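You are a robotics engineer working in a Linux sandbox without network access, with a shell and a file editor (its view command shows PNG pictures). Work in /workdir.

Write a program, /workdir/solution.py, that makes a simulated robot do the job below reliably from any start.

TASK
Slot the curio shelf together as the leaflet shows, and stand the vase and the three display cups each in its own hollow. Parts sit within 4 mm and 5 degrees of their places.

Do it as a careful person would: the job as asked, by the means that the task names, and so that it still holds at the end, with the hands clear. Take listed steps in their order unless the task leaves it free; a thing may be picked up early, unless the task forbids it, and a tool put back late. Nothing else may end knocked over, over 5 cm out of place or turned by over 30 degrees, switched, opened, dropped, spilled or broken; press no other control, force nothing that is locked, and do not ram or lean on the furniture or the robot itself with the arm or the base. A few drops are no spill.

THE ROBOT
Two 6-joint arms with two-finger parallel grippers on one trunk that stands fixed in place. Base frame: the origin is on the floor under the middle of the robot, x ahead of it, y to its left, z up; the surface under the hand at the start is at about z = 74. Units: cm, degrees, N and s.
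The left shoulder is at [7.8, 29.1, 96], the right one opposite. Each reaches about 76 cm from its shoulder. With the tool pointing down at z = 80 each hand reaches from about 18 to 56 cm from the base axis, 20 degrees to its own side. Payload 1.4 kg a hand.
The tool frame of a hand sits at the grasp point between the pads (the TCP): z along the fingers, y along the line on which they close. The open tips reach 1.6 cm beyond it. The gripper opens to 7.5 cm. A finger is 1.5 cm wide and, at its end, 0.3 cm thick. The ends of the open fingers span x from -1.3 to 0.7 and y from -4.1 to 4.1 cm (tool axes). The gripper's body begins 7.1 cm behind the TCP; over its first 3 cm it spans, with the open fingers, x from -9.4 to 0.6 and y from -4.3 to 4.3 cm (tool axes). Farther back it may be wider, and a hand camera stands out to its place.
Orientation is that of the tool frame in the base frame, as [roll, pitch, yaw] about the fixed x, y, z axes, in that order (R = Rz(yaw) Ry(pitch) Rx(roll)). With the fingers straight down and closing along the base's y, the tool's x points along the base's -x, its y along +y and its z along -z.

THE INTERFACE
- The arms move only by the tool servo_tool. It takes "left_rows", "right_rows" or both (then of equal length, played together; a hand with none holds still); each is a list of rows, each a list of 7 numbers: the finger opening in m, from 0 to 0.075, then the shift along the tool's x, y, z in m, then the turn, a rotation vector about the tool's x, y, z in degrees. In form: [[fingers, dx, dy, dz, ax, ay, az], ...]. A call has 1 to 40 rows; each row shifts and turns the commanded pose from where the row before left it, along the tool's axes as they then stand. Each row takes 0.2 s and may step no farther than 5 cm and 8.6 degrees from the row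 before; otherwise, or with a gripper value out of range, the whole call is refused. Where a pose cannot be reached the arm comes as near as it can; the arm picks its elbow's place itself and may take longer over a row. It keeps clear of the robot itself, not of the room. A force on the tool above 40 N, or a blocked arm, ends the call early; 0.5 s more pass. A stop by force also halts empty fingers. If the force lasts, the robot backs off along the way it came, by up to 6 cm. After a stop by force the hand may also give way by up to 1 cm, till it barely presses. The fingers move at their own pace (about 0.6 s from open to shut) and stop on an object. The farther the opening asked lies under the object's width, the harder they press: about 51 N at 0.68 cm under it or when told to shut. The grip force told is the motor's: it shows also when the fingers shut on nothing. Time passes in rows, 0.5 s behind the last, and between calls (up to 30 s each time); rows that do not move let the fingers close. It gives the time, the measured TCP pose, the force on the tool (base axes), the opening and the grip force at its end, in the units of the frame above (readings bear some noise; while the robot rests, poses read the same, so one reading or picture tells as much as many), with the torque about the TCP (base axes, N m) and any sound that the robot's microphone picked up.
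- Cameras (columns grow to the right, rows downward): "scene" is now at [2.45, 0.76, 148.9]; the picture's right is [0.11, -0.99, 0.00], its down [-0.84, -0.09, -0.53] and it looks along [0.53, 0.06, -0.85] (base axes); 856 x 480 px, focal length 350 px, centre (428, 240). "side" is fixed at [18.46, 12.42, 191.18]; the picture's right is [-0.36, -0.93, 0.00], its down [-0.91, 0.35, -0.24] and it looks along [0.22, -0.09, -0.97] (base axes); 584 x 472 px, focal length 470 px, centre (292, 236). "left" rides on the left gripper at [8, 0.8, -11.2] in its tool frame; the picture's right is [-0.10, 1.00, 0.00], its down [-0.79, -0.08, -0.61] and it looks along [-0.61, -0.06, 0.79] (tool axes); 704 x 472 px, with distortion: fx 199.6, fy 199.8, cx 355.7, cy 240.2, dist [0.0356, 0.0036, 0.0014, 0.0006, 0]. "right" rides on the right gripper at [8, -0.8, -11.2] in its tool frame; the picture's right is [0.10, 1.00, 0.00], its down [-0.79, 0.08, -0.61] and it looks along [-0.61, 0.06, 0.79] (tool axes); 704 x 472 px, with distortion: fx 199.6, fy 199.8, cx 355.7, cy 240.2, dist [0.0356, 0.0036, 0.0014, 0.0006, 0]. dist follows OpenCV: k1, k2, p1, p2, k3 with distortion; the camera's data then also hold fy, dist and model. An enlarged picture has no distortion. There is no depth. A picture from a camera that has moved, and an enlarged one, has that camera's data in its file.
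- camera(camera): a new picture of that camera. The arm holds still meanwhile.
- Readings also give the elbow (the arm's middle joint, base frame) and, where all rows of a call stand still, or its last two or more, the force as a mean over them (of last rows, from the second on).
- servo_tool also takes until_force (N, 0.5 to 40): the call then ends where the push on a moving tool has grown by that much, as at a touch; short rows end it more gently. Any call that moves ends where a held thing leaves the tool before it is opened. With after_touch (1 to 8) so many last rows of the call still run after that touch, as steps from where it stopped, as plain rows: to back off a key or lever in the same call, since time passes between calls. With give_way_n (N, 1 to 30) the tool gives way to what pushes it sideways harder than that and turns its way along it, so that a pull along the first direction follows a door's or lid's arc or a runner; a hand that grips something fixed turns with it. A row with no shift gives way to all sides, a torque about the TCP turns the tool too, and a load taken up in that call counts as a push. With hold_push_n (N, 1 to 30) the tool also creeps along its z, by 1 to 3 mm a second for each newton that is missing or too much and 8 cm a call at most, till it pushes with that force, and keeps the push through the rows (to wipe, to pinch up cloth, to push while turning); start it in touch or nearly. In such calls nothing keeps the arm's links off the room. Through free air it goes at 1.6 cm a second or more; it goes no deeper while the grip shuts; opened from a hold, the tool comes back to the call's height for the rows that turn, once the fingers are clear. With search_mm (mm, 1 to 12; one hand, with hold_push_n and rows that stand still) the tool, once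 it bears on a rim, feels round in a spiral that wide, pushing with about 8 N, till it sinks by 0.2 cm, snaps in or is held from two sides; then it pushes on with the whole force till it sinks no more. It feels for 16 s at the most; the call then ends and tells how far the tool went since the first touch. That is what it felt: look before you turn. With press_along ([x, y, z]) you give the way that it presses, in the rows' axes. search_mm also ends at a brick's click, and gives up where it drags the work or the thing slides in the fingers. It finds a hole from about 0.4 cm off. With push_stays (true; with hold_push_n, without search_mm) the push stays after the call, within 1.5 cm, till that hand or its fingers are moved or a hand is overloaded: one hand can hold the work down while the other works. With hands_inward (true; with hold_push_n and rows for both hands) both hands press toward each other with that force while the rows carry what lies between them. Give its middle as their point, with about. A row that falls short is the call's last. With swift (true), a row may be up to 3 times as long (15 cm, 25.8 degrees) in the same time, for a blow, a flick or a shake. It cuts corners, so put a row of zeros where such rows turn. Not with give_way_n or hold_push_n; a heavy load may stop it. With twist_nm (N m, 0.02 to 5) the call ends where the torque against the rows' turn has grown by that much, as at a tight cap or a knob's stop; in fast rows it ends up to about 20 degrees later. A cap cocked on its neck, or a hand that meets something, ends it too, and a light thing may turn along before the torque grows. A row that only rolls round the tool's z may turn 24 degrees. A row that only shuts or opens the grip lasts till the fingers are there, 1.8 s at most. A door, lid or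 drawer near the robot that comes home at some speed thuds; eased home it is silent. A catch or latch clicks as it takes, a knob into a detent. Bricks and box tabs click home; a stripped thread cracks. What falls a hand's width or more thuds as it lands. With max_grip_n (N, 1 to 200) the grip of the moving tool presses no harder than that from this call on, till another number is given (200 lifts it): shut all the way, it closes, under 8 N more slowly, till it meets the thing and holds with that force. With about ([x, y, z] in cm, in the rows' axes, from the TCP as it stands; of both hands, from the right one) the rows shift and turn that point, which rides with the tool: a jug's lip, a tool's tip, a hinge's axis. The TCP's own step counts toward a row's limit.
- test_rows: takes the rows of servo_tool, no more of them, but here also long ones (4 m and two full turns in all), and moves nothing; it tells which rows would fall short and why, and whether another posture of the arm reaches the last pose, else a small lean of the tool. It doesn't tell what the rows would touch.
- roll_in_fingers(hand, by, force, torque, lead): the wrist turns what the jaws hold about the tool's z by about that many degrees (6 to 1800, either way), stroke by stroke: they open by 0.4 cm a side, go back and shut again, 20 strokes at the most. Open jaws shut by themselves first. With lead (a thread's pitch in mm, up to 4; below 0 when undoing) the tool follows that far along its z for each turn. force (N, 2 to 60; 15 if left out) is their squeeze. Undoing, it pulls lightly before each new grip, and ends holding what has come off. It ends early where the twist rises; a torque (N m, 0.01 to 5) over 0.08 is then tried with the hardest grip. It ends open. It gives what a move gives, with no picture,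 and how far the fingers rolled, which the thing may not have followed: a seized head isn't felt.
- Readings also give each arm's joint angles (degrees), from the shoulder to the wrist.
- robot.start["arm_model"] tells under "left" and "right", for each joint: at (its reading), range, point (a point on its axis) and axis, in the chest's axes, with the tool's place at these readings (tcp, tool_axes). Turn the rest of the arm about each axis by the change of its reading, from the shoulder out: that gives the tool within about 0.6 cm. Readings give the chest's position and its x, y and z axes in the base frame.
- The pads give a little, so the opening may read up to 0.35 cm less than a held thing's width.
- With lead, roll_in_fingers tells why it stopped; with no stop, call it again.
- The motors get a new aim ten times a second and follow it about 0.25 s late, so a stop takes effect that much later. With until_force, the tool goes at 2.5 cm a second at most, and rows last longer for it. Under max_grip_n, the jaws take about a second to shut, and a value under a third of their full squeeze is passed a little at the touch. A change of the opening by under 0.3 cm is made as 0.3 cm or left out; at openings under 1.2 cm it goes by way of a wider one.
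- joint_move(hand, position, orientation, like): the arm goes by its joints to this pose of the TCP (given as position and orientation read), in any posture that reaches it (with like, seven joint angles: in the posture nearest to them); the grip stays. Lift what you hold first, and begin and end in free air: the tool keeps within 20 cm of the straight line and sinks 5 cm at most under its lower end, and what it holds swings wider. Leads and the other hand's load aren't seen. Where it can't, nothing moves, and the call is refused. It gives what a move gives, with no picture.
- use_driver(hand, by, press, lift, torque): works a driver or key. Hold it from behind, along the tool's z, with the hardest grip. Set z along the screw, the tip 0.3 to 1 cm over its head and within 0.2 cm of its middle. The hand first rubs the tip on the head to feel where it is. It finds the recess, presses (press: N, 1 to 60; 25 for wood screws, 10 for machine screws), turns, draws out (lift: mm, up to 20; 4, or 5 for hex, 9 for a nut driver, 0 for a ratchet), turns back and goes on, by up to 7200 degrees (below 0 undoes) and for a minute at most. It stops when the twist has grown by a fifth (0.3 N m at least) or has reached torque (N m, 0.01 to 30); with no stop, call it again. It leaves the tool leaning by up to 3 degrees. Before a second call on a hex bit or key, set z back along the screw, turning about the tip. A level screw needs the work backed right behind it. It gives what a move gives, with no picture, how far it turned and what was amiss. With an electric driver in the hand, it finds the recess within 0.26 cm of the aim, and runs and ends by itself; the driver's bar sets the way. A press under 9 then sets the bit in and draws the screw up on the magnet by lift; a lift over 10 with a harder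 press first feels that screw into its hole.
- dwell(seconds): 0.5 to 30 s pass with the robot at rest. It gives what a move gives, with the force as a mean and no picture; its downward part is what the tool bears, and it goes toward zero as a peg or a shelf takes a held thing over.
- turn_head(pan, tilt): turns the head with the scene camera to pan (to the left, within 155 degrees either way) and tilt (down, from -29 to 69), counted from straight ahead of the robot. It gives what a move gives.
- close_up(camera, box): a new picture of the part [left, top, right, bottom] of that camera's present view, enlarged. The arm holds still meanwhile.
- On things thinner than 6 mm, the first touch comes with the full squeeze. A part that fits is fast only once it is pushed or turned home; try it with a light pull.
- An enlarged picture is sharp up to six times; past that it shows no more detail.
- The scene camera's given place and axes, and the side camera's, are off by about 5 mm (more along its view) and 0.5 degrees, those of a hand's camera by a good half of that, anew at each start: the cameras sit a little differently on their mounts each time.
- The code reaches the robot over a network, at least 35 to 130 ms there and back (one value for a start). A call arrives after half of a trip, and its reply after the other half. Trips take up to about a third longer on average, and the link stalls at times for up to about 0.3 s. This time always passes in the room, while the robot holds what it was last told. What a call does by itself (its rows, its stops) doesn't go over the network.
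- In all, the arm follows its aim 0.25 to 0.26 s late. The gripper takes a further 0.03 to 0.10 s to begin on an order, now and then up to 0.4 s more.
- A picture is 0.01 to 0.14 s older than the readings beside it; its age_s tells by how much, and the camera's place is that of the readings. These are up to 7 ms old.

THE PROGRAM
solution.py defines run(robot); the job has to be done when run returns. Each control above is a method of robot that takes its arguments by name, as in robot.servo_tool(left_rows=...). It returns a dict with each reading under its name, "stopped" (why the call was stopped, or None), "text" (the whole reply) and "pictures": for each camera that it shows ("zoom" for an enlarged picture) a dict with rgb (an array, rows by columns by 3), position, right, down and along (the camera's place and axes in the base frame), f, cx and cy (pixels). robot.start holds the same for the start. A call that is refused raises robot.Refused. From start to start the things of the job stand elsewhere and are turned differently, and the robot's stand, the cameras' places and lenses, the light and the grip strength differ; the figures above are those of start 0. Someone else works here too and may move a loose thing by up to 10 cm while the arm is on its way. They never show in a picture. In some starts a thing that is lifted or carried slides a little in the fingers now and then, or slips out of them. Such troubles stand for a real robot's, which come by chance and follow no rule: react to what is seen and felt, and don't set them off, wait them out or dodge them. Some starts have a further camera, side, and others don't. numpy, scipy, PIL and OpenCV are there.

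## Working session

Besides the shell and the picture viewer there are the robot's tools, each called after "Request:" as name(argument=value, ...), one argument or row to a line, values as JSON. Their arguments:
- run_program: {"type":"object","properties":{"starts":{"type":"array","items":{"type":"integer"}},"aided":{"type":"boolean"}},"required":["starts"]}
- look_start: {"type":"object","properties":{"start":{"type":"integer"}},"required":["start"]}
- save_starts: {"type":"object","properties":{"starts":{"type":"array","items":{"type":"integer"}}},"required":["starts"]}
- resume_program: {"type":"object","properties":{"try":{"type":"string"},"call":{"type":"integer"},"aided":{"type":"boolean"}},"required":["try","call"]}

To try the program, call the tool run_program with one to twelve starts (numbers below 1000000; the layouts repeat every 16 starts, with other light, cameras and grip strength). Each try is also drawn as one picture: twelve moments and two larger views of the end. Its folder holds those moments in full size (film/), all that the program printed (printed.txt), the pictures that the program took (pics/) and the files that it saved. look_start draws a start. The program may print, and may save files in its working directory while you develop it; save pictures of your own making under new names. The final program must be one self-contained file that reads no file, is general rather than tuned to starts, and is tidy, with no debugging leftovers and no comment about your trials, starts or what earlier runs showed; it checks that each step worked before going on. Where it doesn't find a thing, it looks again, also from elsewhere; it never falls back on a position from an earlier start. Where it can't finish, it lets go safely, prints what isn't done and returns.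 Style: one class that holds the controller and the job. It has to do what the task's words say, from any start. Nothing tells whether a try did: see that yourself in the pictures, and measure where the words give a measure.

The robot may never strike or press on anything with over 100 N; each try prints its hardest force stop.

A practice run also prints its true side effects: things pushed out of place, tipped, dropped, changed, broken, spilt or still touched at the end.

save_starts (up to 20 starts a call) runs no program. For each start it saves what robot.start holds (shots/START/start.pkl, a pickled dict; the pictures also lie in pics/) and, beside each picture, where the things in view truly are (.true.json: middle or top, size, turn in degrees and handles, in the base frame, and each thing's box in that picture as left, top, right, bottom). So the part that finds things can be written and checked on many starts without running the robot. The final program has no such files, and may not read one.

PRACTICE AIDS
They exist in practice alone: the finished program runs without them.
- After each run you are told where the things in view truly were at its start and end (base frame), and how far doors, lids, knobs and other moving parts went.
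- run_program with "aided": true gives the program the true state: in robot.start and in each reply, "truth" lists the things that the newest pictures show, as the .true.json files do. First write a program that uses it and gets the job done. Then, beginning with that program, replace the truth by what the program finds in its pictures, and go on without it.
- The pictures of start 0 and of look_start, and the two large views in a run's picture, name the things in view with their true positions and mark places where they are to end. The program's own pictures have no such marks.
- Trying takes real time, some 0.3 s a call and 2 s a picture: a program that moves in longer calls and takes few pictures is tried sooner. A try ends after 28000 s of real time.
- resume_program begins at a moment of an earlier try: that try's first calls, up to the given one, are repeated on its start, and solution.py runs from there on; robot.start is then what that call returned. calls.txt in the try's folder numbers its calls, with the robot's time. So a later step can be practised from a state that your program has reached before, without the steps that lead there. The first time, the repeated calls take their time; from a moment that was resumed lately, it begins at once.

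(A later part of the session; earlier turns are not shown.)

```bash
cd /workdir && cat src/c_vision.py && sed -n 1,270p src/e_world.py
```

```text
# ---------------------------------------------------------------------------- pictures

CAMERA_MOUNTS = {
    side: frame(np.array([[-0.0975 * s, 0.9952, 0], [-0.787, -0.077 * s, -0.612],
                          [-0.609, -0.0597 * s, 0.791]]).T, [8, 0.8 * s, -11.2])
    for side, s in SIDES.items()}
DIRECTIONS = 12


def picture_pose(picture):
    return frame(np.c_[picture["right"], picture["down"], picture["along"]], picture["position"])


def make_view(camera, picture):
    """A picture without distortion, with its gradients relative to the local brightness."""
    smooth = cv2.GaussianBlur(picture["rgb"].astype(np.float32), (0, 0), 1.0)
    gain = 1 / (cv2.blur(smooth.mean(2), (7, 7)) + 25)[..., None]
    return SimpleNamespace(
        camera=camera, rgb=picture["rgb"], f=picture["f"], size=np.array(smooth.shape[1::-1]),
        centre=np.array([picture["cx"], picture["cy"]]) - 0.5, edge_maps=None,
        gx=cv2.Sobel(smooth, -1, 1, 0, scale=1 / 8) * gain,
        gy=cv2.Sobel(smooth, -1, 0, 1, scale=1 / 8) * gain)


def pixels(view, points):
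    return view.centre + view.f * points[..., :2] / np.maximum(points[..., 2:], 1e-3)


def lookup(image, spots):
    """The image's values at these pixels; beyond its border those at the border."""
    columns = np.clip(spots[..., 0] + 0.5, 0, image.shape[1] - 1).astype(int)
    rows = np.clip(spots[..., 1] + 0.5, 0, image.shape[0] - 1).astype(int)
    return image[rows, columns]


def tints(rgb):
    red, green, blue = np.moveaxis(np.log(cv2.GaussianBlur(rgb.astype(np.float32), (0, 0), 2) + 5), -1, 0)
    return np.dstack([red - green, blue - (red + green) / 2, (red + green + blue) / 3])


def likeness(tint, colour):
    mean, deviation = np.float32(COLOURS[colour])
    return np.exp(-0.5 * (((tint - mean) / deviation) ** 2).sum(-1))


def outline(shape, eye, focal):
    """Points and directions of the shape's edges that face an eye, all in the shape's frame."""
    if shape.edges is None:
        grid = shape.surface
        facing = dot(eye - grid[..., :3], grid[..., 3:])
        found = []
        for a, b in ((np.s_[:-1], np.s_[1:]), (np.s_[:, :-1], np.s_[:, 1:])):
            flips = facing[a] * facing[b] < 0
            share = (facing[a][flips] / (facing[a][flips] - facing[b][flips]))[:, None]
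            found.append(grid[a][flips] * (1 - share) + grid[b][flips] * share)
        points, normals = np.hsplit(np.vstack(found), 2)
        return points, unit(np.cross(normals, eye - points))
    edges = shape.edges
    rays = eye - edges[:, :3]
    first, second = dot(edges[:, 6:9], rays), dot(edges[:, 9:12], rays)
    narrower = np.minimum(first * edges[:, 12], second * edges[:, 13]) * focal / dot(rays, rays)
    shown = ((first > 0) != (second > 0)) | ((first > 0) & (narrower > 3))
    return edges[shown, :3], edges[shown, 3:6]


def image_normals(view, pose, points, directions):
    """The pixels of edge points and the edges' normals there; pose leads to the camera."""
    spots = pixels(view, carry(pose, points))
    way = unit(pixels(view, carry(pose, points + 0.01 * directions)) - spots)
    return spots, way[:, ::-1] * [-1, 1]


def edge_candidates(view, spots, normals, reach):
    """The four strongest parallel edges within reach of each spot: offsets and weights."""
    steps = np.arange(-reach - 1, reach + 2, dtype=np.float32)
    gx = gy = 0
    for aside in (-2, 0, 2):
        starts = spots + aside * normals[:, ::-1] * [1, -1]
        where = (starts[:, None] + steps[:, None] * normals[:, None]).astype(np.float32)
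        gx = gx + cv2.remap(view.gx, where, None, cv2.INTER_LINEAR) / 3
        gy = gy + cv2.remap(view.gy, where, None, cv2.INTER_LINEAR) / 3
    nx, ny = normals.T[..., None, None]
    across, along = norm(gx * nx + gy * ny, axis=2), norm(gx * ny - gy * nx, axis=2)
    before, here, after = across[:, :-2], across[:, 1:-1], across[:, 2:]
    strength = np.where((here > before) & (here >= after), here - 2 * along[:, 1:-1], 0)
    vertex = 0.5 * (before - after) / np.minimum(before - 2 * here + after, -1e-9)
    best = np.argsort(-strength, axis=1)[:, :4]
    return (np.take_along_axis(steps[1:-1] + np.clip(vertex, -0.5, 0.5), best, 1),
            np.take_along_axis(np.clip((strength - 0.012) / 0.04, 0, 1), best, 1))


def edge_maps(view):
    """For each direction, every pixel's distance to an edge that runs that way."""
    if view.edge_maps is None:
        xx, xy, yy = [cv2.GaussianBlur(dot(a, b), (0, 0), 0.8) for a, b in
                      ((view.gx, view.gx), (view.gx, view.gy), (view.gy, view.gy))]
        size, angle = 4000 * np.sqrt(np.hypot(xx - yy, 2 * xy)), np.arctan2(2 * xy, xx - yy) / 2
        found = cv2.Canny((size * np.cos(angle)).astype(np.int16),
                          (size * np.sin(angle)).astype(np.int16), 80, 140, L2gradient=True) > 0
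        masks = [found & (np.cos(2 * (angle - k * np.pi / DIRECTIONS)) > np.cos(32 * DEGREE))
                 for k in range(DIRECTIONS)]
        view.edge_maps = np.stack([cv2.distanceTransform(np.uint8(~m), cv2.DIST_L2, 3) for m in masks])
    return view.edge_maps


def evolve(trials, score, rng):
    """Improves the best of these trials by ever smaller random steps; the best comes first."""
    trials = trials[np.argsort(-score(trials, 0))[:24]]
    for age in range(7):
        brood = trials[:, None] + 0.4 * 0.68 ** age * rng.normal(size=(len(trials), 800 // len(trials), 6))
        brood[:, 0] = trials
        scores = score(brood, age)
        best = np.argsort(-scores.max(1))[:max(4, int(0.7 * len(trials)))]
        trials = brood[best, scores.argmax(1)[best]]
    return trials


def edge_search(view, pose, points, directions, covariance, rng):
    """A random search for the motions (pose @ motion) that lay the edges best on the picture."""
    maps, scale = edge_maps(view), np.linalg.cholesky(covariance)
    spots, normals = image_normals(view, pose, points, directions)
    bins = np.round(np.arctan2(normals[:, 1], normals[:, 0]) / np.pi * DIRECTIONS).astype(int)

    def moved(trials):
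        return pixels(view, carry(pose @ twist(trials @ scale.T), points))

    def score(trials, age):
        u, v = np.moveaxis(np.clip(moved(trials) + 0.5, 0, view.size - 1).astype(int), -1, 0)
        tolerance = max(1.5, first_tolerance * 0.75 ** age)
        agreement = 1 / (1 + (maps[bins % DIRECTIONS, v, u] / tolerance) ** 2)
        return np.average(agreement, -1, norm(directions, axis=1)) - 0.004 * dot(trials, trials)

    trials = np.vstack([np.zeros(6), rng.normal(size=(2000, 6))])
    first_tolerance = max(2.0, np.median(norm(moved(trials[:50]) - spots, axis=-1)) / 4)
    trials = evolve(trials, score, rng)
    places = moved(trials)
    distinct = [k for k in range(len(trials))
                if all(norm(places[k] - places[j], axis=1).mean() > 2 for j in range(k))]
    return twist(trials[distinct] @ scale.T)


# ---------------------------------------------------------------------------- the job

RESTING = spread((0.1, 0.1, 0), (0, 0, 0.3))
NUDGED = spread((0.5, 0.5, 0), (0, 0, 3))
SHIFTED = spread((1, 1, 0), (0, 0, 4))
STILL = spread((0.05, 0.05, 0), (0, 0, 0.1))
LYING = spread((0.25, 0.25, 0), (0, 0, 0.8))
SEATED = spread((0.05, 0.05, 0.03), 0.4)
UNSEATED = spread(0.4, 3)
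TIPPED = spread(0.5, (8, 8, 4))
ASKEW = spread((0.8, 0.8, 0.15), (5, 5, 0))
HELD = spread((0.2, 0.15, 0.2), (0.7, 1.5, 0.7))
PINCHED = spread((0.02, 0.05, 0.02), (0.4, 1.5, 0.4))
SLIPPERY = spread((0.2, 0, 0.2), 0)
SWUNG = spread((0.02, 0.25, 0.02), (1, 5, 1))
SLID = spread((0.6, 0.1, 0.6), (0.5, 6, 0.5))
HEAD_PLAY = spread(0.15, 0.12)
HAND_PLAY = spread(0.2, 0.4)
# What lies between the readings and the true hand: the joints' offsets, their sag under
# load, the arm's place on the chest, and a twist that holds near the present pose only.
BIAS_DOUBT = block_diag(np.diag(np.square([0.7, 1.2, 1.5, 2.5, 2, 2, 0, 0.01, 0.015, 0.04, 0.04, 0,
                                           0.6, 0.6, 0.6])), HAND_PLAY)
FOUND = 0.5
# One board can pass for another, so those that are clearly seen claim their places first.
SEARCH_ORDER = ([("leaflet", FOUND), ("plinth", FOUND)] + list(product(BOARDS, [0.7]))
                + list(product(BOARDS + ["rack"] + VESSELS + UPRIGHTS, [FOUND])))
HAND_OVER_COST = 2.0
HANDY = np.array([38, 0])
MOST_TRIES = 7
DETOUR_COST = 12.0
# Where a hand passes as it works: so far up, so far back along its fingers, and by how much
# the arm may fall short of that.
TAKING_LOW = [(0, 0, 0.8), (0, 2.5, 0.8), (0, 5.5, 1.5), (2, 0, 1.5), (4, 0, 2.5)]
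TAKING = TAKING_LOW + [(0, 7.5, 2.5)]
LEAVING = [(0.4, 0, 0), (0.4, 2.5, 0.5), (0.4, 5, 1.5)]
SETTING_DOWN = LEAVING + [(1, 0, 0), (3, 0, 1.2), (5, 0, 2.5)]
SLOTTING = LEAVING + [(2, 0, 0), (4, 0, 1), (6, 0, 2.5)]
# A part is aimed a little toward the robot, since one that lands on a rim skids away from it.
FIRST_LEAD = np.array([-0.1, 0])
VANTAGES = np.array([(10, 10, 68, 82, 90, -35), (45, -20, 100, 82, 90, 0), (10, -20, 100, 82, 90, 35.0)])
WORK_AREA = np.array(list(product((17, 88), (-48, 62), (TABLE,))), float)
TABLE_GRID = np.stack(np.meshgrid(np.arange(12, 96.0), np.arange(-50, 70.0), TABLE,
                                  indexing="ij"), -1)[:, :, 0]


class Trouble(Exception):
    """A step didn't go as planned."""


class CurioShelfJob:
    """Keeps a model of the table in step with the cameras and builds the shelf in it."""

    def __init__(self, robot):
        self.robot = robot
        self.reading = robot.start
        self.rng = np.random.default_rng(0)
        self.chest = frame(np.transpose(self.reading["chest axes"]), self.reading["chest position"])
        self.local, self.parent = {}, {}
        self.lenses = {side: make_view(f"{side} camera", robot.start["pictures"][side])
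                       for side in SIDES}
        self.arms = {side: self.new_arm(side) for side in SIDES}
        for side in SIDES:
            self.update_hand(side)
            self.put(f"{side} camera", CAMERA_MOUNTS[side], side)
        self.room = [block((-100, -200, 0), (200, 200, TABLE))]
        self.bare = None
        self.built = {}
        self.strays = {}
        self.misses, self.lead = 0, FIRST_LEAD

    # ------------------------------------------------------------------ the model

    def put(self, name, local, parent=None):
        self.local[name], self.parent[name] = local, parent

    def chain(self, name):
        return [name] + self.chain(self.parent[name]) if name else []

    def pose(self, name):
        return self.pose(self.parent[name]) @ self.local[name] if name else SAME

    def pivot(self, name):
        """The frame in which a frame's twists are told: its origin with its parent's axes."""
        return self.pose(self.parent[name]) @ shift(*self.local[name][:3, 3])

    def attach(self, name, parent):
        self.put(name, inv(self.pose(parent)) @ self.pose(name), parent)

    def forget(self, name):
        for other in self.family(name):
            del self.local[other], self.parent[other]

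    def parts(self):
        return [name for name in self.local if name in SHAPES]

    def family(self, name):
        """The part and all that stands in it or on it."""
        return [other for other in self.parts() if name in self.chain(other)]

    def cargo(self, side):
        """Points of what a hand holds, in its frame."""
        return np.vstack([np.empty((0, 3))] + [carry(self.local[name], SHAPES[name].cloud)
                                               for name in self.family(side)])

    def solids(self, without=()):
        return [s for name in self.parts() if name not in without
                for s in placed(self.pose(name), SHAPES[name].solids)]

    def arm_solids(self, side, with_camera=True):
        arm, hand = self.arms[side], self.pose(side)
        solids = placed(hand, hand_solids(self.reading[f"{side}_width"]) + CAMERA_SOLIDS * with_camera)
        links = self.stand(side) @ arm_frames(arm.sign, arm.joints + arm.bias[:6])
        return (solids + placed(links[1], LINK_SOLIDS) + placed(links[3], WRIST_SOLIDS)
                + placed(links[2] @ turn(Y, -ELBOW_BEND), LINK_SOLIDS))

    def obstacles(self, side, without):
        """All that can stand in an arm's way but the other arm; the table comes first."""
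        return self.room + placed(self.stand(side), BODY_SPACE) + self.solids(without)

    def blinds(self, camera, without=()):
        """All that can stand in this camera's way."""
        return self.solids(without) + placed(self.chest, CHEST_SOLIDS) + [
            s for side in SIDES for s in self.arm_solids(side, self.parent[camera] != side)]

    # ------------------------------------------------------------------ fitting to pictures

    def visible_edges(self, view, names):
        """For each part, well spaced points and directions of the edges that the view shows."""
        camera, found = self.pose(view.camera), {}
        for name in names:
            relative = inv(camera) @ self.pose(name)
            points, directions = outline(SHAPES[name], inv(relative)[:3, 3], view.f)
            seen = carry(relative, points)
            spots = pixels(view, seen)
            framed = np.flatnonzero((seen[:, 2] > 2) & ((spots > 4) & (spots < view.size - 5)).all(1))
            kept = framed[np.unique((spots[framed] // 5) @ [1, 4096], return_index=True)[1]]
            found[name] = points[kept], directions[kept]
        spots = [carry(self.pose(name), found[name][0]) for name in names]
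        behind = hidden(camera[:3, 3], np.vstack([np.empty((0, 3))] + spots), self.blinds(view.camera))
        masks = np.split(~behind, np.cumsum([len(s) for s in spots]))
        return {name: (found[name][0][m], found[name][1][m])
                for name, m in zip(names, masks) if m.sum() > 2}

    def moves(self, name, part, view):
        """1 if moving the frame `name` moves the part in the view, -1 if it moves the camera."""
        return (name in self.chain(part)) - (name in self.chain(view.camera))

    def subjects(self, view, names):
        """The parts that these frames move in the view; the leaflet is no landmark."""
        return [part for part in self.parts() if any(self.moves(name, part, view) for name in names)
                and (part != "leaflet" or part in names)]

    def match_edges(self, views, names, reach):
        """Where the pictures have edges near those of the parts that these frames move."""
        matches = []
        for view in views:
            for part, (points, directions) in self.visible_edges(view, self.subjects(view, names)).items():
                relative = inv(self.pose(view.camera)) @ self.pose(part)
                spots, normals = image_normals(view, relative, points, directions)
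                offsets, weights = edge_candidates(view, spots, normals, reach)
                matches.append((view, part, points, norm(directions, axis=1), normals,
                                dot(spots, normals)[:, None] + offsets, weights))
        return matches

    def fit(self, views, priors, reaches=(6, 3, 2)):
        """Moves the frames in `priors`, as far as their covariances allow, till the model's
        edges lie on the pictured ones. Gives each part's count of met and of expected edge
        points, and each frame's remaining covariance."""
        names, start = list(priors), dict(self.local)
        slots = {name: slice(6 * k, 6 * k + 6) for k, name in enumerate(names)}
        firmness = block_diag(*[inv(priors[name]) for name in names])
        for reach in reaches:
            matches = self.match_edges(views, names, reach)
            for scale in np.maximum(reach * np.array([0.6, 0.45, 0.35]), 0.8):
                drift = np.concatenate([offset(start[n], self.local[n]) for n in names])
                normal, pull, hits = firmness.copy(), -firmness @ drift, {}
                for view, part, points, shares, normals, places, weights in matches:
                    camera, world = self.pose(view.camera), carry(self.pose(part), points)
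                    seen = carry(inv(camera), world)
                    misses = places - dot(pixels(view, seen), normals)[:, None]
                    met = ((weights > 0.15) & (np.abs(misses) < 1.3)).any(1)
                    hits[part] = hits.get(part, 0) + np.array([shares[met].sum(), shares.sum()])
                    weights = weights / (1 + (misses / scale) ** 2) ** 2 / (2 * scale) ** 2
                    miss = np.take_along_axis(misses, weights.argmax(1)[:, None], 1)[:, 0]
                    slope = rotate(camera, view.f / seen[:, 2:] * np.c_[
                        normals, -dot(normals, seen[:, :2]) / seen[:, 2]])
                    columns, rows = [], []
                    for name in filter(lambda n: self.moves(n, part, view), names):
                        back = inv(self.pivot(name))
                        push = self.moves(name, part, view) * rotate(back, slope)
                        rows += [push, np.cross(carry(back, world), push)]
                        columns += range(slots[name].start, slots[name].stop)
                    rows = np.hstack(rows)
                    weighted = rows.T * shares * weights.max(1)
                    normal[np.ix_(columns, columns)] += weighted @ rows
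                    pull[columns] += weighted @ miss
                for name, step in zip(names, np.linalg.solve(normal, pull).reshape(-1, 6)):
                    self.local[name] = nudged(self.local[name], step)
        covariance = inv(normal)
        return SimpleNamespace(hits=hits, covariance={n: covariance[s, s] for n, s in slots.items()})

    @staticmethod
    def agreement(result, names=None):
        """The share of the expected edge points that a fit has met."""
        met, expected = sum((h for n, h in result.hits.items() if names is None or n in names),
                            np.zeros(2))
        return met / (expected + 10)

    def best_fit(self, views, priors, name, starts):
        """Fits from each of these local poses of one frame and keeps the outcome that meets
        the most of what the frame moves."""
        before, outcomes = dict(self.local), []
        judged = self.subjects(views[0], [name])
        for start in starts:
            self.local = {**before, name: start}
            result = self.fit(views, priors)
            outcomes.append((self.agreement(result, judged), self.local, result))
        _, self.local, result = max(outcomes, key=lambda outcome: outcome[0])
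        return result

    def guesses(self, view, name, covariance, count=2):
        """Local poses of a frame, within the covariance, at which the view's edges fit well."""
        edges = self.visible_edges(view, self.subjects(view, [name]))
        if not edges:
            return []
        relative = {p: inv(self.pivot(name)) @ self.pose(p) for p in edges}
        points = np.vstack([carry(relative[p], e[0]) for p, e in edges.items()])
        directions = np.vstack([rotate(relative[p], e[1]) for p, e in edges.items()])
        some = self.rng.permutation(len(points))[:200]
        motions = edge_search(view, inv(self.pose(view.camera)) @ self.pivot(name),
                              points[some], directions[some], covariance, self.rng)[:count]
        motions = inv(motions) if name in self.chain(view.camera) else motions
        return list(nudged(self.local[name], untwist(motions)))

    def refit(self, views, priors, name, result, doubt, lead):
        """Searches for a part within this doubt, and moves it if that beats a fit by `lead`."""
        before = self.local
        starts = [start for view in views for start in self.guesses(view, name, doubt)]
        found = self.best_fit(views, priors, name, starts) if starts else result
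        if self.agreement(found, [name]) > self.agreement(result, [name]) + lead:
            return found
        self.local = before
        return result

    # ------------------------------------------------------------------ finding things

    def zoom(self, camera, box):
        reply = self.robot.close_up(camera=camera, box=[float(v) for v in box])
        return reply["pictures"]["zoom"]

    def picture(self, camera, points, most):
        """A new view from a camera, enlarged up to `most` times around these points."""
        lens = self.lenses[camera]
        spots = np.clip(self.spots(lens, points), 0, lens.size)
        low, high = spots.min(0), spots.max(0)
        span = lens.size * np.clip(1.25 * ((high - low) / lens.size).max(), 1 / most, 1)
        corner = np.clip((low + high - span) / 2, 0, lens.size - span)
        return make_view(lens.camera, self.zoom(camera, [*corner, *(corner + span)]))

    def panorama(self):
        """The work area, put together from four enlarged pictures of the head's camera."""
        whole = self.lenses["scene"]
        corners = pixels(whole, carry(inv(self.pose("scene")), WORK_AREA))
        low, high = np.maximum(corners.min(0), 0), np.minimum(corners.max(0), whole.size)
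        gain = (1.96 * whole.size / (high - low)).min()
        span = whole.size / gain
        rgb = np.zeros((*(gain * (high - low)).astype(int)[::-1], 3), np.uint8)
        focal, centre = gain * whole.f, gain * (whole.centre + 0.5 - low)
        for corner in product(*zip(low, np.maximum(high - span, 0))):
            tile = self.zoom("scene", [*corner, *(corner + span)])
```

```bash
cd /workdir && sed -n 271,511p src/e_world.py
```

```text
            ratio = focal / tile["f"]
            offset = centre - 0.5 - ratio * (np.array([tile["cx"], tile["cy"]]) - 0.5)
            cv2.warpAffine(tile["rgb"], np.c_[ratio * np.eye(2), offset], rgb.shape[1::-1], rgb,
                           cv2.INTER_LINEAR, cv2.BORDER_TRANSPARENT)
        return make_view("scene", {"rgb": rgb, "f": focal, "cx": centre[0], "cy": centre[1]})

    def spots(self, view, points):
        return pixels(view, carry(inv(self.pose(view.camera)), points))

    def table_tints(self, view):
        """The view's tints, measured against those of the bare table."""
        tint, ground = tints(view.rgb), TABLE_GRID[18:50, 35:90].reshape(-1, 3)
        spots = self.spots(view, ground)
        bare = ((spots > 0) & (spots < view.size)).all(1) & ~hidden(
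            self.pose(view.camera)[:3, 3], ground, self.blinds(view.camera))
        samples = lookup(tint, spots[bare] if bare.any() else spots)
        return tint - np.median(samples[samples[:, 2] >= np.median(samples[:, 2])], 0)

    def map_table(self, view, tint):
        """Finds the wall at the table's left edge, and the spots where the top is bare."""
        across = np.arange(30, 70, 0.25)
        strip = np.stack(np.broadcast_arrays(np.arange(30, 80.0)[:, None], across, TABLE), -1)
        lightness = np.median(lookup(tint, self.spots(view, strip))[..., 2], axis=0)
        wall = across[np.argmax(lightness[:-4] - lightness[4:]) + 2] + 0.5
        self.room[1:] = [block((-100, wall, 0), (200, wall + 50, 200))]
        bare = likeness(lookup(tint, self.spots(view, TABLE_GRID)), "table") > 0.15
        self.bare = np.uint8(bare & (TABLE_GRID[..., 1] < wall))

    def covered(self, view, without):
        """The view's pixels that known things or the robot fill."""
        camera = self.pose(view.camera)
        grid = np.stack(np.meshgrid(*[np.arange(3, n, 6) for n in view.size]), -1)
        far = 200 * np.dstack([(grid - view.centre) / view.f, np.ones(grid.shape[:2])])
        mask = hidden(camera[:3, 3], carry(camera, far.reshape(-1, 3)),
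                      self.blinds(view.camera, without))
        return cv2.resize(np.uint8(mask.reshape(grid.shape[:2])), view.size) > 0

    def colour_candidates(self, name, view, tint):
        """The resting poses on the table at which the view best has the part's colour."""
        shape, own = SHAPES[name], self.family(name)
        covered = self.covered(view, own)
        like = likeness(tint, shape.colour) + 0.5 * (name == "rack") * likeness(tint, "red wood")
        like[covered] = 0
        like[[0, -1]] = like[:, [0, -1]] = 0
        nearby = cv2.dilate(like, np.ones((21, 21)))
        like[covered] = 0.25
        found, apart = [], max(2.5, 0.6 * shape.half[1])
        for rest, yaws in rests(name):
            ground = TABLE_GRID.reshape(-1, 3)
            ground = ground[lookup(nearby, self.spots(view, ground + rest[:3, 3])) > 0.3]
            ground = ground[clearance(ground + rest[:3, 3], self.solids(own) + self.room[1:], 3) > 2]
            poses = np.concatenate([shift(*ground.T) @ (turn(Z, yaw) @ rest) for yaw in yaws])
            scores = np.concatenate([
                lookup(like, self.spots(view, carry(some, shape.inside))).mean(1)
                - 0.7 * lookup(like, self.spots(view, carry(some, shape.outside))).mean(1)
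                for some in np.split(poses, len(yaws))])
            for _ in range(5 if name in BOARDS else 3):
                if len(scores) and scores.max() > 0.12:
                    found.append((scores.max(), poses[scores.argmax()]))
                    scores[norm(poses[:, :3, 3] - found[-1][1][:3, 3], axis=1) < apart] = 0
        return [pose for score, pose in found if score > 0.5 * max(s for s, _ in found)]

    def grounded(self, name, poses):
        """These poses of a part, raised or lowered till it touches the table, rack or plinth."""
        points = carry(poses, SHAPES[name].cloud)
        raised = clearance(points * [1, 1, 0] + (TABLE + 1) * Z, self.solids(GRIPS), 1) < 0
        return shift(z=(TABLE + 2.2 * raised - points[..., 2]).max(-1)) @ poses

    def tumbled_candidates(self, name, view, tint, last):
        """Poses near the last one, however turned, at which a part fills a patch of its colour."""
        shape, scale = SHAPES[name], np.repeat([3, 0.8], 3)
        gain = np.minimum(3 * likeness(tint, shape.colour), 1) - 0.5
        gain[self.covered(view, [name, "rack", "plinth"])] = 0
        points = self.rng.uniform(-shape.half, shape.half, (80, 3))
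        points = points[clearance(points, shape.solids) < 0]
        ray = unit((last - self.pose(view.camera))[:3, 3])

        def score(trials, _):
            poses = self.grounded(name, twist(trials * scale))
            area = np.abs(ray @ poses[..., :3, :3]) @ (1 / shape.half)
            return area * lookup(gain, self.spots(view, carry(poses, points))).mean(-1)

        trials = self.rng.normal(np.r_[last[:3, 3], 0, 0, 0], np.repeat([7, 2], 3), (20000, 6))
        return list(self.grounded(name, twist(evolve(trials / scale, score, self.rng) * scale)))

    def search(self, view, name, poses, covariance):
        """Fits a loose part from around these poses, either way round; gives the agreement.
        The plinth is found first, and so it also places the head's camera."""
        starts, priors = [], {name: NUDGED}
        if name == "plinth" and view.camera == "scene":
            priors["scene"] = self.scene_doubt
        for pose, turned in product(poses, [SAME, HALF_TURN] if name in ONE_WAY else [SAME]):
            self.put(name, pose @ turned)
            starts += self.guesses(view, name, covariance)
        return self.agreement(self.best_fit([view], priors, name, starts), self.family(name)) if starts else 0

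    def find(self, name, view, tint, least):
        """Looks for a part on the table and adds it to the model if it agrees that well."""
        poses = self.colour_candidates(name, view, tint)
        if self.search(view, name, poses, SHIFTED) < least and poses:
            self.forget(name)

    def find_rack(self, view, tint):
        """Finds the rack with its uprights, of which the tall one may be in any seat."""
        def fill(tall_seat):
            for k, name in enumerate(UPRIGHTS, 1 + tall_seat):
                self.put(name, rack_seats(name)[k % len(UPRIGHTS)], "rack")
            return self.agreement(self.fit([view], {"rack": RESTING}, (3,)))

        poses = self.colour_candidates("rack", view, tint)
        if poses:
            self.put("rack", poses[0])
            fill(0)
            self.search(view, "rack", [p @ turn(Z, a) for p in poses for a in (0, 90)], SHIFTED)
            if fill(max(range(len(UPRIGHTS)), key=fill)) < FOUND:
                self.forget("rack")

    def open_steps(self):
        return [step for step in range(len(STEPS)) if step not in self.built]

    def ready_steps(self):
        """The open steps whose parts have something to rest on."""
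        return [step for step in self.open_steps() if set(STEPS[step][3]) <= set(self.built)]

    def seats_for(self, name):
        """The empty seats in which a part could be: the step if it is one, base and pose."""
        seats = [(step, "plinth", seat(step)) for step in self.ready_steps()
                 if name in parts_for(step) and "plinth" in self.local]
        if name in UPRIGHTS and "rack" in self.local:
            standing = [self.local[n][:2, 3] for n in self.family("rack") if n not in ("rack", name)]
            seats += [(None, "rack", pose) for pose in rack_seats(name)
                      if all(norm(pose[:2, 3] - other) > 2 for other in standing)]
        return seats

    def find_stray(self, name, view, tint):
        """Looks for a lost part in the seats, on the table, and wherever it may have fallen."""
        outcomes = []

        def keep(step, bonus):
            result = self.fit([view], {name: self.prior(name)})
            outcomes.append((self.agreement(result) + bonus, step, self.local[name], self.parent[name]))

        last = self.strays.pop(name)
        seats = self.seats_for(name)
        for step, base, pose in seats:
            self.put(name, pose, base)
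            keep(step, 0.05)
        poses = self.colour_candidates(name, view, tint)
        if self.search(view, name, poses, SHIFTED):
            keep(None, 0.05)
        self.strays[name], starts = last, []
        seated = [self.pose(base) @ pose for _, base, pose in seats]
        for pose in [last] + seated + self.tumbled_candidates(name, view, tint, last):
            self.put(name, pose)
            starts += self.guesses(view, name, levered(TIPPED, (pose[2, 3] - TABLE - 1) * Z))
        self.best_fit([view], {name: UNSEATED}, name, starts or [last])
        if all(norm(offset(pose, self.pose(name))[:3]) > 0.45 for pose in seated):
            keep(None, -0.05)
        share, step, local, parent = max(outcomes, key=lambda outcome: outcome[0])
        self.put(name, local, parent)
        if share < FOUND + 0.05:
            self.forget(name)
        elif step is not None:
            self.built[step] = name
            del self.strays[name]

    def find_missing(self, view, tint):
        """Adds to the model whatever it lacks and the view shows."""
        for name, least in SEARCH_ORDER:
            if name in self.local:
                continue
            if name in self.strays:
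                self.find_stray(name, view, tint)
            elif name == "rack":
                self.find_rack(view, tint)
            elif name not in UPRIGHTS:
                self.find(name, view, tint, least)

    def loose(self):
        return [name for name in self.parts() if self.parent[name] is None]

    def belied(self, result, *names):
        """Whether the pictures should show enough of these parts, and don't."""
        met, expected = sum((h for n, h in result.hits.items() if n in names), np.zeros(2))
        return expected > 20 and met < 0.4 * expected

    def lose(self, name):
        """Drops a part and all on it from the model, keeping in mind where each was last."""
        self.strays.update({n: self.pose(n) for n in self.family(name) if n in GRIPS})
        self.forget(name)
        self.built = {step: part for step, part in self.built.items() if part in self.local}

    def follow_moved(self, view, tint):
        """Finds anew the things on the table that were moved, and drops what has gone."""
        def check():
            return self.fit([view], {"scene": HEAD_PLAY, **{n: self.prior(n) for n in self.parts()}})

        result = check()
        for name in self.loose():
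            before, share = dict(self.local), self.agreement(result, self.family(name))
            if share < 0.65 and name not in self.strays:
                turns = range(0, 360, 90) if name == "rack" else [0]
                poses = [pose @ turn(Z, a) for pose in self.colour_candidates(name, view, tint) for a in turns]
                if self.search(view, name, poses + [self.local[name]], SHIFTED) < max(share + 0.15, FOUND):
                    self.local = before
        result = check()
        bearing = [self.built[k] for step in self.built for k in STEPS[step][3]]
        for name in self.parts():
            if name in GRIPS and name not in bearing and self.parent[name] not in SIDES:
                if self.unseated(view, tint, name) if name in self.built.values() else self.belied(result, name):
                    self.lose(name)

    def unseated(self, view, tint, name):
        """Whether a view shows a built part clearly off its seat, or gone."""
        before = dict(self.local)
        result = seated = self.fit([view], {name: SEATED})
        if self.agreement(seated) < 0.45:
            result = self.refit([view], {name: ASKEW / 9}, name, seated, ASKEW, 0)
        after, self.local = self.local, before
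        if norm(offset(before[name], after[name])[:2]) > 0.55:
            return self.agreement(result) > self.agreement(seated) + 0.15 or self.belied(result, name)
        spots = self.spots(view, carry(self.pose(name), SHAPES[name].inside))
        coloured = name in VESSELS and likeness(lookup(tint, spots), SHAPES[name].colour).mean() > 0.25
        return self.belied(result, name) and not coloured

    def survey(self, view):
        """Brings the model in line with a view from the head, and places that camera better."""
        tint = self.table_tints(view)
        self.map_table(view, tint)
        known = set(self.parts())
        if known:
            self.follow_moved(view, tint)
        for _ in range(2):
            self.find_missing(view, tint)
            lying = [name for name in self.loose() if name not in self.strays]
            result = self.fit([view], {"scene": self.scene_doubt, **dict.fromkeys(lying, NUDGED)}, (4, 2, 2))
            for name in [name for name in lying if name not in known]:
                if name in ONE_WAY or self.agreement(result, self.family(name)) < 0.7:
                    self.search(view, name, [self.local[name]], SHIFTED)
        self.scene_doubt = result.covariance["scene"]
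        self.map_table(view, tint)
```

```bash
cd /workdir && cat src/f_arms.py src/g_plan.py
```

```text
    # ------------------------------------------------------------------ the arms

    def new_arm(self, side):
        """An arm's state: its readings, the readings aimed at and the angles commanded for that."""
        joints = np.delete(self.reading[f"{side}_joint angles"], 2)
        return SimpleNamespace(sign=SIDES[side], joints=joints, aim=joints, command=joints,
                               way=np.zeros(6), run_up=np.zeros(6), opening=WIDE_OPEN, grip=None,
                               parked=False, snags=[], bias=np.zeros(len(BIAS_DOUBT)),
                               doubt=BIAS_DOUBT.copy())

    @staticmethod
    def joint_errors(side, joints, bias):
        """By how much the joints truly stand off these readings."""
        frames = arm_frames(SIDES[side], joints)
        centre = carry(frames[..., -1, :, :], HAND_CENTRE[None])[..., 0, :]
        return bias[..., :6] + bias[..., 6:12] * jacobian(SIDES[side], frames, centre)[..., 2] / DEGREE

    def hand_model(self, side, joints, bias):
        """Where the hand truly is at these readings."""
        tool = arm_frames(SIDES[side], joints + self.joint_errors(side, joints, bias))[..., -1, :, :]
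        trim = np.broadcast_to(bias[..., 15:], tool.shape[:-2] + (6,))
        return nudged(shift(*bias[..., 12:15].T) @ self.chest @ tool, trim)

    def update_hand(self, side):
        self.put(side, self.hand_model(side, self.arms[side].joints, self.arms[side].bias))

    def hand_doubt(self, side):
        """The covariance of the hand's pose, and how that pose hangs on the arm's biases."""
        arm, step = self.arms[side], 1e-4
        varied = self.hand_model(side, arm.joints, arm.bias + step * np.eye(len(arm.bias)))
        slopes = offset(self.hand_model(side, arm.joints, arm.bias), varied).T / step
        return slopes @ arm.doubt @ slopes.T, slopes

    def learn_hand(self, side, covariance):
        """Takes the hand's pose, as just fitted to pictures, into the arm's biases."""
        arm, (expected, slopes) = self.arms[side], self.hand_doubt(side)
        gain = arm.doubt @ slopes.T @ inv(expected)
        arm.bias += gain @ offset(self.hand_model(side, arm.joints, arm.bias), self.pose(side))
        arm.bias[15:] += offset(self.hand_model(side, arm.joints, arm.bias), self.pose(side))
        arm.doubt -= gain @ (expected - covariance) @ gain.T
        arm.doubt[15:, 15:] += HAND_PLAY / 6

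    def stand(self, side):
        """The frame from which the arm truly works."""
        return shift(*self.arms[side].bias[12:15]) @ self.chest

    def true_joints(self, side, hands):
        """The true joint angles for these poses of the hand, and the reach left over."""
        bias = self.arms[side].bias
        return arm_joints(SIDES[side], inv(self.stand(side)) @ nudged(hands, -bias[15:]),
                          LEAST_BEND + max(bias[2], 0))

    def joints_for(self, side, hands):
        """The readings at which the hand is truly at these poses, or as near as it gets."""
        joints = wanted = self.true_joints(side, hands)[0]
        for _ in range(2):
            joints = wanted - self.joint_errors(side, joints, self.arms[side].bias)
        return np.clip(joints, LOWEST + 2, HIGHEST - 2)

    def note(self, reply):
        self.reading = reply
        for side, arm in self.arms.items():
            arm.joints = np.delete(reply[f"{side}_joint angles"], 2)
            self.update_hand(side)

    def send(self, side, aims, rest, friction=1, **options):
        """Leads an arm through these readings, commanding ahead of them by the joints' friction.
        Tells why it stopped short, if it did."""
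        arm = self.arms[side]
        commands, arm.parked = [arm.command], False
        for aim in aims:
            way = friction * np.clip(arm.way + (aim - arm.aim) / 0.1, -1, 1)
            command = np.clip(commands[-1] + aim - arm.aim + FRICTION * (way - arm.way), *COMMAND_RANGE)
            step = offset(*arm_frames(arm.sign, np.array([commands[-1], command]))[:, -1])
            parts = 1 + int(max(norm(step[:3]) / 4.5, norm(step[3:]) / (8 * DEGREE)))
            commands += list(np.linspace(commands[-1], command, parts + 1)[1:])
            arm.aim, arm.way, arm.command = aim, way, command
        tools = arm_frames(arm.sign, np.array(commands + commands[-1:] * rest))[:, -1]
        steps = untwist(inv(tools[:-1]) @ tools[1:]).round(9)
        rows = np.c_[np.full(len(steps), arm.opening / 100), steps[:, :3] / 100, steps[:, 3:] / DEGREE]
        for end in range((len(rows) - 1) % 40 + 1, len(rows) + 1, 40):
            self.note(self.robot.servo_tool(**{f"{side}_rows": rows[max(end - 40, 0):end].tolist()},
                                            **options))
            if self.reading["stopped"] or "out of reach" in self.reading["text"]:
                arm.aim, arm.command, arm.way = arm.joints, arm.joints, np.zeros(6)
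                return self.reading["stopped"] or "out of reach"
        return None

    def play(self, side, aims, rest=3, trust=0.0, **options):
        """Moves an arm through these readings; if it meets something, it goes back a little.

        This share of what the readings lag at the end is allowed for from then on."""
        arm = self.arms[side]
        trail = np.vstack([arm.aim, *aims])
        reason = self.send(side, aims, rest, **options)
        if not reason:
            arm.aim = arm.aim + trust * (arm.joints - arm.aim)
            return
        trail = trail[norm(trail - arm.joints, axis=1).argmin()::-1]
        if len(trail) > 1 and (self.holds(side) or not self.family(side)):
            places = arm_frames(arm.sign, trail)[:, -1, :3, 3]
            near = np.cumsum(norm(np.diff(places, axis=0), axis=1)) < 5
            self.send(side, paced(arm.sign, [arm.aim, *trail[1:2 + near.sum()]], 1), 2)
        raise Trouble(f"the {side} arm stopped: {reason}")

    def set_fingers(self, side, opening, **options):
        self.arms[side].opening = opening
        if self.send(side, [], 2, **options):
            self.play(side, [], 2, **options)

    def holds(self, side):
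        return abs(self.reading[f"{side}_width"] - self.arms[side].grip.width) < 0.7

    def follow(self, side, motions):
        """The readings that move the hand from where it is aimed, the first motion being none."""
        arm = self.arms[side]
        line = self.joints_for(side, motions @ self.hand_model(side, arm.aim, arm.bias))
        return line + arm.aim - line[0]

    def glide(self, side, way, speed=0.7, trust=1.0):
        """Shifts the hand in a straight line."""
        line = self.follow(side, shift(*np.outer(way, np.linspace(0, 1, 5))))
        self.play(side, paced(SIDES[side], line, speed), trust=trust)

    def slopes(self, side, point):
        """The twist of a point that the hand carries for one degree of each joint."""
        arm = self.arms[side]
        return jacobian(arm.sign, self.stand(side) @ arm_frames(arm.sign, arm.joints + arm.bias[:6]), point)

    def sink(self, side, point, depth):
        """Lowers a point without turning any joint back, which friction would make inexact."""
        arm, leeway = self.arms[side], np.r_[0.03, 0.03, 0.1, np.radians([0.5, 0.5, 0.25])]
        turns, _ = nnls((self.slopes(side, point) / leeway).T * arm.way, np.r_[-depth * Z, 0, 0, 0] / leeway)
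        self.play(side, paced(arm.sign, [arm.aim, arm.aim + turns * arm.way], 0.4))

    def joint_turns(self, side, point, twists):
        """The joints' turns for small twists about a point. A nearly straight arm gives up a
        part of them rather than swing its elbow far."""
        leeway = np.r_[0.1, 0.1, 0.03, np.radians([1, 1, 0.5])]
        slopes = self.slopes(side, point) / leeway
        return twists / leeway @ slopes.T @ inv(slopes @ slopes.T + np.diag([0, 0, 0.15, 0, 0, 0]))

    def bear_down(self, side, turns, point, force):
        """Plays small turns of the joints while a force down on a point grows, then relaxes."""
        arm, time = self.arms[side], np.linspace(0, 1, len(turns))[:, None]
        give = -self.slopes(side, point)[:, 2] / DEGREE / STIFFNESS
        give *= min(force, 8 / np.abs(give).max())
        self.play(side, arm.aim + turns + np.minimum(4 * time, 1) * (arm.joints - arm.aim) + time * give)
        self.play(side, paced(arm.sign, [arm.aim, arm.joints], 2), trust=1, friction=0)

    def run_up(self, side, goal, before):
        """Readings near `before` from which every joint has some way to turn to the goal.

        They are chosen so that the fingertips and the load swing least. A joint keeps its side
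        if it can, so that a second approach takes out what friction left of the first."""
        arm = self.arms[side]
        sides = np.array(list(product((1, -1), repeat=6)))
        options = goal + sides * np.maximum(np.abs(before - goal), RUN_UP)
        points = np.vstack([FINGERTIP * Z, self.cargo(side)])
        places = carry(arm_frames(arm.sign, np.vstack([before, options]))[:, -1], points)
        swing = norm((places[1:] - places[0]) * [1, 1, 0.6], axis=-1).max(1)
        best = np.argmin(swing + 0.3 * (sides != arm.run_up).any(1)
                         + 2 * np.clip(sides * (goal - before) / RUN_UP, 0, 1).sum(1))
        arm.run_up = sides[best]
        return options[best]

    def move(self, side, hand, way):
        """Brings the hand to rest at a pose, heading this way."""
        arm = self.arms[side]
        far = np.abs(self.joints_for(side, hand) - arm.aim).max() > 12
        if far:
            arm.run_up = np.zeros(6)
            arm.bias[15:] = arm.doubt[15:] = arm.doubt[:, 15:] = 0
            arm.doubt[15:, 15:] = HAND_PLAY
        goal, before = self.joints_for(side, shift(*np.outer(way, [0, -2.5])) @ hand)
        before = self.run_up(side, goal, before)
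        corners = self.path(side, before) if far else [arm.aim, before]
        run_in = 1 - np.linspace(1, 0, 9)[:, None] ** 2
        self.play(side, np.vstack([paced(arm.sign, corners, 2.8), before + run_in * (goal - before)]),
                  trust=1 if far else 0.75)

    def travel(self, side, joints):
        self.play(side, paced(SIDES[side], self.path(side, joints), 3), trust=1)

    def park(self, side):
        """Lifts an arm out of the way and out of the head's view."""
        if not self.arms[side].parked:
            self.travel(side, PARKED)
            self.arms[side].parked = True

    # ------------------------------------------------------------------ planning

    def arm_balls(self, side, joints, opening):
        """The centres of balls that fill the hand, the forearm and the wrist, at true angles."""
        frames = self.stand(side) @ arm_frames(SIDES[side], joints)
        elbow, forearm_end = (frames[..., k, None, :3, 3] for k in (2, 3))
        return np.concatenate([carry(frames[..., -1, :, :], hand_balls(opening)),
                               elbow + np.linspace(0, 1, 5)[:, None] * (forearm_end - elbow),
                               carry(frames[..., 3, :, :], WRIST_BALLS)], -2)

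    def strain(self, side, hands, slack=0):
        """The joint angles for hand poses, and a cost that grows toward the arm's limits."""
        joints, spare = self.true_joints(side, hands)
        margin = np.minimum(joints - LOWEST, HIGHEST - joints).min(-1)
        cost = (np.exp((9 - np.maximum(margin, 9)) / 6) + 3 * np.exp(-np.maximum(spare, 0) / 2)
                + np.maximum(-spare, 0))
        return joints, np.where((margin > 9) & (spare + slack > 0.2), cost, np.inf)

    def awkwardness(self, side, parts, holds, obstacles, stations):
        """For each part pose and grip, the cost of working there; endless where the arm can't."""
        hands = parts[:, None] @ [g.pose for g in holds]
        up, back, slack = np.transpose(stations)
        joints, costs = self.strain(side, shift(z=up) @ hands[:, :, None] @ shift(z=-back), slack)
        costs = costs.max(-1)
        costs += 1.5 * sum(np.exp(-((offset(snag, hands) / np.repeat([15, 15 * DEGREE], 3)) ** 2).sum(-1))
                           for snag in self.arms[side].snags) ** 2
        reached = np.nonzero(np.isfinite(costs))
        openings = np.array([[g.opening] for g in holds])[reached[1]]
        gaps = clearance(self.arm_balls(side, joints[reached], openings), obstacles, 7.5) - ARM_RADII
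        crowding = (np.maximum(1 - gaps.min(1) / ARM_MARGINS, 0) ** 2).sum(1)
        costs[reached] += np.where((gaps / ARM_MARGINS).min((1, 2)) > 0.15, crowding, np.inf)
        return costs

    def taking_costs(self, name, holds, extra=()):
        """For each hand, the cost of taking a part where it lies by each of these grips."""
        stations = TAKING_LOW if name in BOARDS else TAKING
        return {side: [g.cost for g in holds] + self.awkwardness(
            side, self.pose(name)[None], holds, self.obstacles(side, [name]) + list(extra), stations)[0]
                for side in SIDES}

    def easiest(self, name, holds, extra=()):
        """The hand and the grip among these that get at a part best, if any does."""
        side, costs = min(self.taking_costs(name, holds, extra).items(), key=lambda item: item[1].min())
        return (side, holds[costs.argmin()]) if np.isfinite(costs.min()) else None

    def headroom(self, side, name, grip):
        """From how high over its way a hand can take a first look at a part that it is to take."""
        heights = [] if self.parent[name] in SIDES else [5, 2.5]
        return next((up for up in heights if np.isfinite(self.awkwardness(
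            side, self.pose(name)[None], [grip], self.obstacles(side, [name]), [(up, 4.5, 3), (up, 7.5, 4)]))), 0)

    def placing_costs(self, side, name, poses, holds, slotted):
        """For each of these poses of a part and each grip, the cost of putting it there."""
        return self.awkwardness(side, poses, holds, self.obstacles(side, [name]),
                                SLOTTING if slotted and name not in VESSELS else SETTING_DOWN)

    def present_grip(self, name):
        """The grip in which a hand holds a part, as last seen. A vessel is let lean a little
        where that keeps the hand's camera higher than its foot."""
        pose, foot = inv(self.local[name]), shift(*feet(name)[0])
        if name in VESSELS:
            camera = carry(inv(foot) @ pose, BALL_CENTRES[-1])[0, 2] - ARM_RADII[len(BALL_CENTRES) - 1]
            pose = foot @ turn(pose[:3, 1], np.clip(4.4 * (1 - camera), 0, 10)) @ inv(foot) @ pose
        return regripped(self.arms[self.parent[name]].grip, pose)

    def watching_pose(self, side, name):
        """Where a free hand best sees the part in the other one, across that one's line of sight."""
        spot = shift(*carry(self.pose(name), feet(name)).mean(0))
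        obstacles = padded(self.obstacles(side, ()) + self.arm_solids(OTHER[side]), 4)
        costs = self.awkwardness(side, spot[None], WATCHES, obstacles, [(0, 0, 0), (0, 3, 0)])[0]
        points, blinds = carry(self.pose(name), SHAPES[name].cloud), self.blinds(f"{side} camera", [name])
        sight = unit((spot - self.pose(f"{OTHER[side]} camera"))[:3, 3])
        for k in np.flatnonzero(np.isfinite(costs)):
            eye = (WATCHES[k].pose @ CAMERA_MOUNTS[side])[:3, 3]
            costs[k] += (4 * (unit(eye) @ sight) ** 2 + norm(eye) / 25
                         + 4 * hidden(spot[:3, 3] + eye, points, blinds).mean())
        return spot @ WATCHES[costs.argmin()].pose if np.isfinite(costs.min()) else None

    def free_spot(self, name):
        """Where a hand can put its part aside: the rack or the bare table, and the pose there.
        As a last resort the part is set down the way it hangs from the hand."""
        side, shape = self.parent[name], SHAPES[name]
        obstacles = self.obstacles(side, [name])
        room = cv2.distanceTransform(self.bare, cv2.DIST_L2, 3)
        ground = TABLE_GRID[::2, ::2][room[::2, ::2] > 2.5]
        ground = ground[np.argsort(norm(ground[:, :2] - HANDY, axis=1))[:400]]
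        options = []
        if name in UPRIGHTS and "rack" in self.local:
            seats = np.array([pose for _, base, pose in self.seats_for(name) if base == "rack"])
            poses = (self.pose("rack") @ seats.reshape(-1, 1, 4, 4) @ symmetries(name)).reshape(-1, 4, 4)
            options.append(("rack", poses, 0))
        hanging = turn(Y, 180) @ self.local[name]
        for rest in safe_rests(name) + [shift(z=-carry(hanging, shape.cloud)[:, 2].min()) @ hanging]:
            poses = (shift(*ground.T)[:, None] @ turn(Z, np.arange(0, 360, 15)) @ rest).reshape(-1, 4, 4)
            points = carry(poses, shape.cloud)
            gaps = np.minimum(lookup(room, (points - TABLE_GRID[0, 0])[..., 1::-1]),
                              clearance(points, obstacles[1:], 4)).min(1)
            options.append((None, poses[gaps > 1.2], (4 - gaps[gaps > 1.2]) ** 2 / 3))
        for base, poses, crowding in options:
            costs = (self.placing_costs(side, name, poses, [self.present_grip(name)], base)[:, 0]
                     + norm(poses[:, :2, 3] - HANDY, axis=1) / 15 + crowding)
            spots = []
            while len(spots) < 10 and np.isfinite(costs).any():
                best = poses[costs.argmin()]
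                spots.append((costs.min() + 2 * min(self.onward_cost(name, best), 20), best))
                apart = offset(best, poses)
                costs[norm(apart[:, :3], axis=1) < 7 if name in VESSELS else norm(apart[:, 3:], axis=1) < 0.4] = np.inf
            if spots:
                return base, inv(self.pose(base)) @ min(spots, key=lambda spot: spot[0])[1]
        raise Trouble(f"there is no free spot for the {name}")

    def onward_cost(self, name, pose):
        """The cost of bringing a held part to its place, once it has been put down here."""
        steps = [step for step in self.open_steps() if name in parts_for(step)]
        if not steps or "plinth" not in self.local:
            return 0
        held = self.local[name], self.parent[name]
        self.put(name, pose)
        cost = self.plan(name, self.pose("plinth") @ seat(steps[0])).cost
        self.put(name, *held)
        return cost

    def meeting(self, name, side, given, taken):
        """The cheapest pose of a part at which it can pass from this hand to the other."""
        count, rng = 1200, np.random.default_rng(1)
        turns = rng.normal(size=(count, 3)) * ([0, 0, 3] if name in VESSELS else 1.6)
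        parts = twist(np.c_[rng.uniform((28, -14, 88), (42, 14, 108), (count, 3)), turns])
        arms = (side, given), (OTHER[side], taken)
        ways = [self.strain(s, parts[:, None] @ g.pose @ shift(z=[0, -7])) for s, g in arms]
        costs = sum(cost.max(1) + ((joints[:, 0, 4:] - [90, 0]) ** 2).sum(1) / 130 ** 2
                    for joints, cost in ways) + (parts[:, 2, 3] - 88) / 25
        best = np.argsort(costs)[:40]
        ours, theirs = [self.arm_balls(s, joints[best], g.opening)
                        for (s, g), (joints, _) in zip(arms, ways)]
        obstacles = self.obstacles(side, [name])
        gaps = [(clearance(centres, obstacles, 10) - ARM_RADII).min((1, 2)) for centres in (ours, theirs)]
        gaps += [(norm(a[:, 0, -7:, None] - b[:, 0, None], axis=-1) - ARM_RADII[-1] - ARM_RADII).min((1, 2))
                 for a, b in ((ours, theirs), (theirs, ours))]
        gap = np.min(gaps, 0)
        costs = costs[best] + np.where(gap > 2.5, np.maximum(1 - gap / 6, 0) * 2, np.inf)
        return costs.min(), parts[best[costs.argmin()]]

    def plan(self, name, target):
        """The best way to bring a part to its target: the hand and grip that take it or hold
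        it, and for a hand-over the other hand's grip and the pose at which they meet."""
        holds, holder = GRIPS[name], self.parent[name]
        if holder in SIDES:
            firsts, taking = [self.present_grip(name)], {holder: np.zeros(1)}
        else:
            firsts, taking = holds, self.taking_costs(name, holds)

        def placing(side, candidates):
            return self.placing_costs(side, name, target @ symmetries(name), candidates, True).min(0)

        plans = []
        for side, costs in taking.items():
            costs = costs + placing(side, firsts)
            plans.append(SimpleNamespace(cost=costs.min(), side=side, grip=firsts[costs.argmin()],
                                         next_grip=None))
        for side, costs in taking.items():
            if min(p.cost for p in plans) < costs.min() + HAND_OVER_COST + 1.5:
                continue
            some = np.argsort(costs)[:min(40, np.isfinite(costs).sum())]
            if len(some):
                onward = [g.cost for g in holds] + placing(OTHER[side], holds)
                pairs = costs[some, None] + clashes([firsts[k] for k in some], holds) + onward
                for i, k in zip(*np.unravel_index(np.argsort(pairs, None)[:150], pairs.shape)):
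                    if pairs[i, k] + HAND_OVER_COST + 1.5 < min(p.cost for p in plans):
                        cost, where = self.meeting(name, side, firsts[some[i]], holds[k])
                        plans.append(SimpleNamespace(
                            cost=pairs[i, k] + HAND_OVER_COST + cost, side=side, grip=firsts[some[i]],
                            next_grip=holds[k], meeting=where))
        return min(plans, key=lambda p: p.cost)

    def path(self, side, goal):
        """Corners, in joint angles, of a short way to the goal that keeps well clear of things."""
        arm, cargo = self.arms[side], self.cargo(side)
        obstacles = self.obstacles(side, self.family(side)) + self.arm_solids(OTHER[side])

        def corners(joints):
            raised = joints + np.outer([0, 0.12, 0.25, 0.5, 1], (PARKED - joints) * [0, 1, 1, 1, 0, 0])
            tool = self.hand_model(side, joints, arm.bias)
            shifts = np.array([(0, 0, 6), (0, 0, 13), (0, 0, 22), (-8, 0, 3), (-15, 0, 7),
                               (0, 9 * arm.sign, 5), -10 * tool[:3, 2]])
            moved, costs = self.strain(side, shift(*shifts.T) @ tool)
            return np.vstack([raised, moved[np.isfinite(costs)] - arm.bias[:6]])

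        def cost(starts, ends):
            joints = np.linspace(starts, ends, 20, axis=-2)
            tools = self.hand_model(side, joints, arm.bias)
            balls = self.arm_balls(side, joints + arm.bias[:6], self.reading[f"{side}_width"])
            gaps = np.minimum((clearance(balls, obstacles, 9) - ARM_RADII).min(-1),
                              clearance(carry(tools, cargo), obstacles, 5).min(-1, initial=5))
            length = norm((ends - starts) * [1, 1, 0.7, 0.5, 0.4, 0.3], axis=-1)
            return length * (1 + (np.maximum(4.5 - gaps, 0) ** 4).mean(-1) / 3) + 500 * (gaps < 0).sum(-1)

        firsts, lasts = corners(arm.aim), corners(goal)
        total = (cost(*np.broadcast_arrays(arm.aim, firsts))[:, None] + cost(*np.broadcast_arrays(lasts, goal))
                 + cost(*np.broadcast_arrays(firsts[:, None], lasts)))
        first, last = np.unravel_index(total.argmin(), total.shape)
        return [arm.aim, firsts[first], lasts[last], goal]
```

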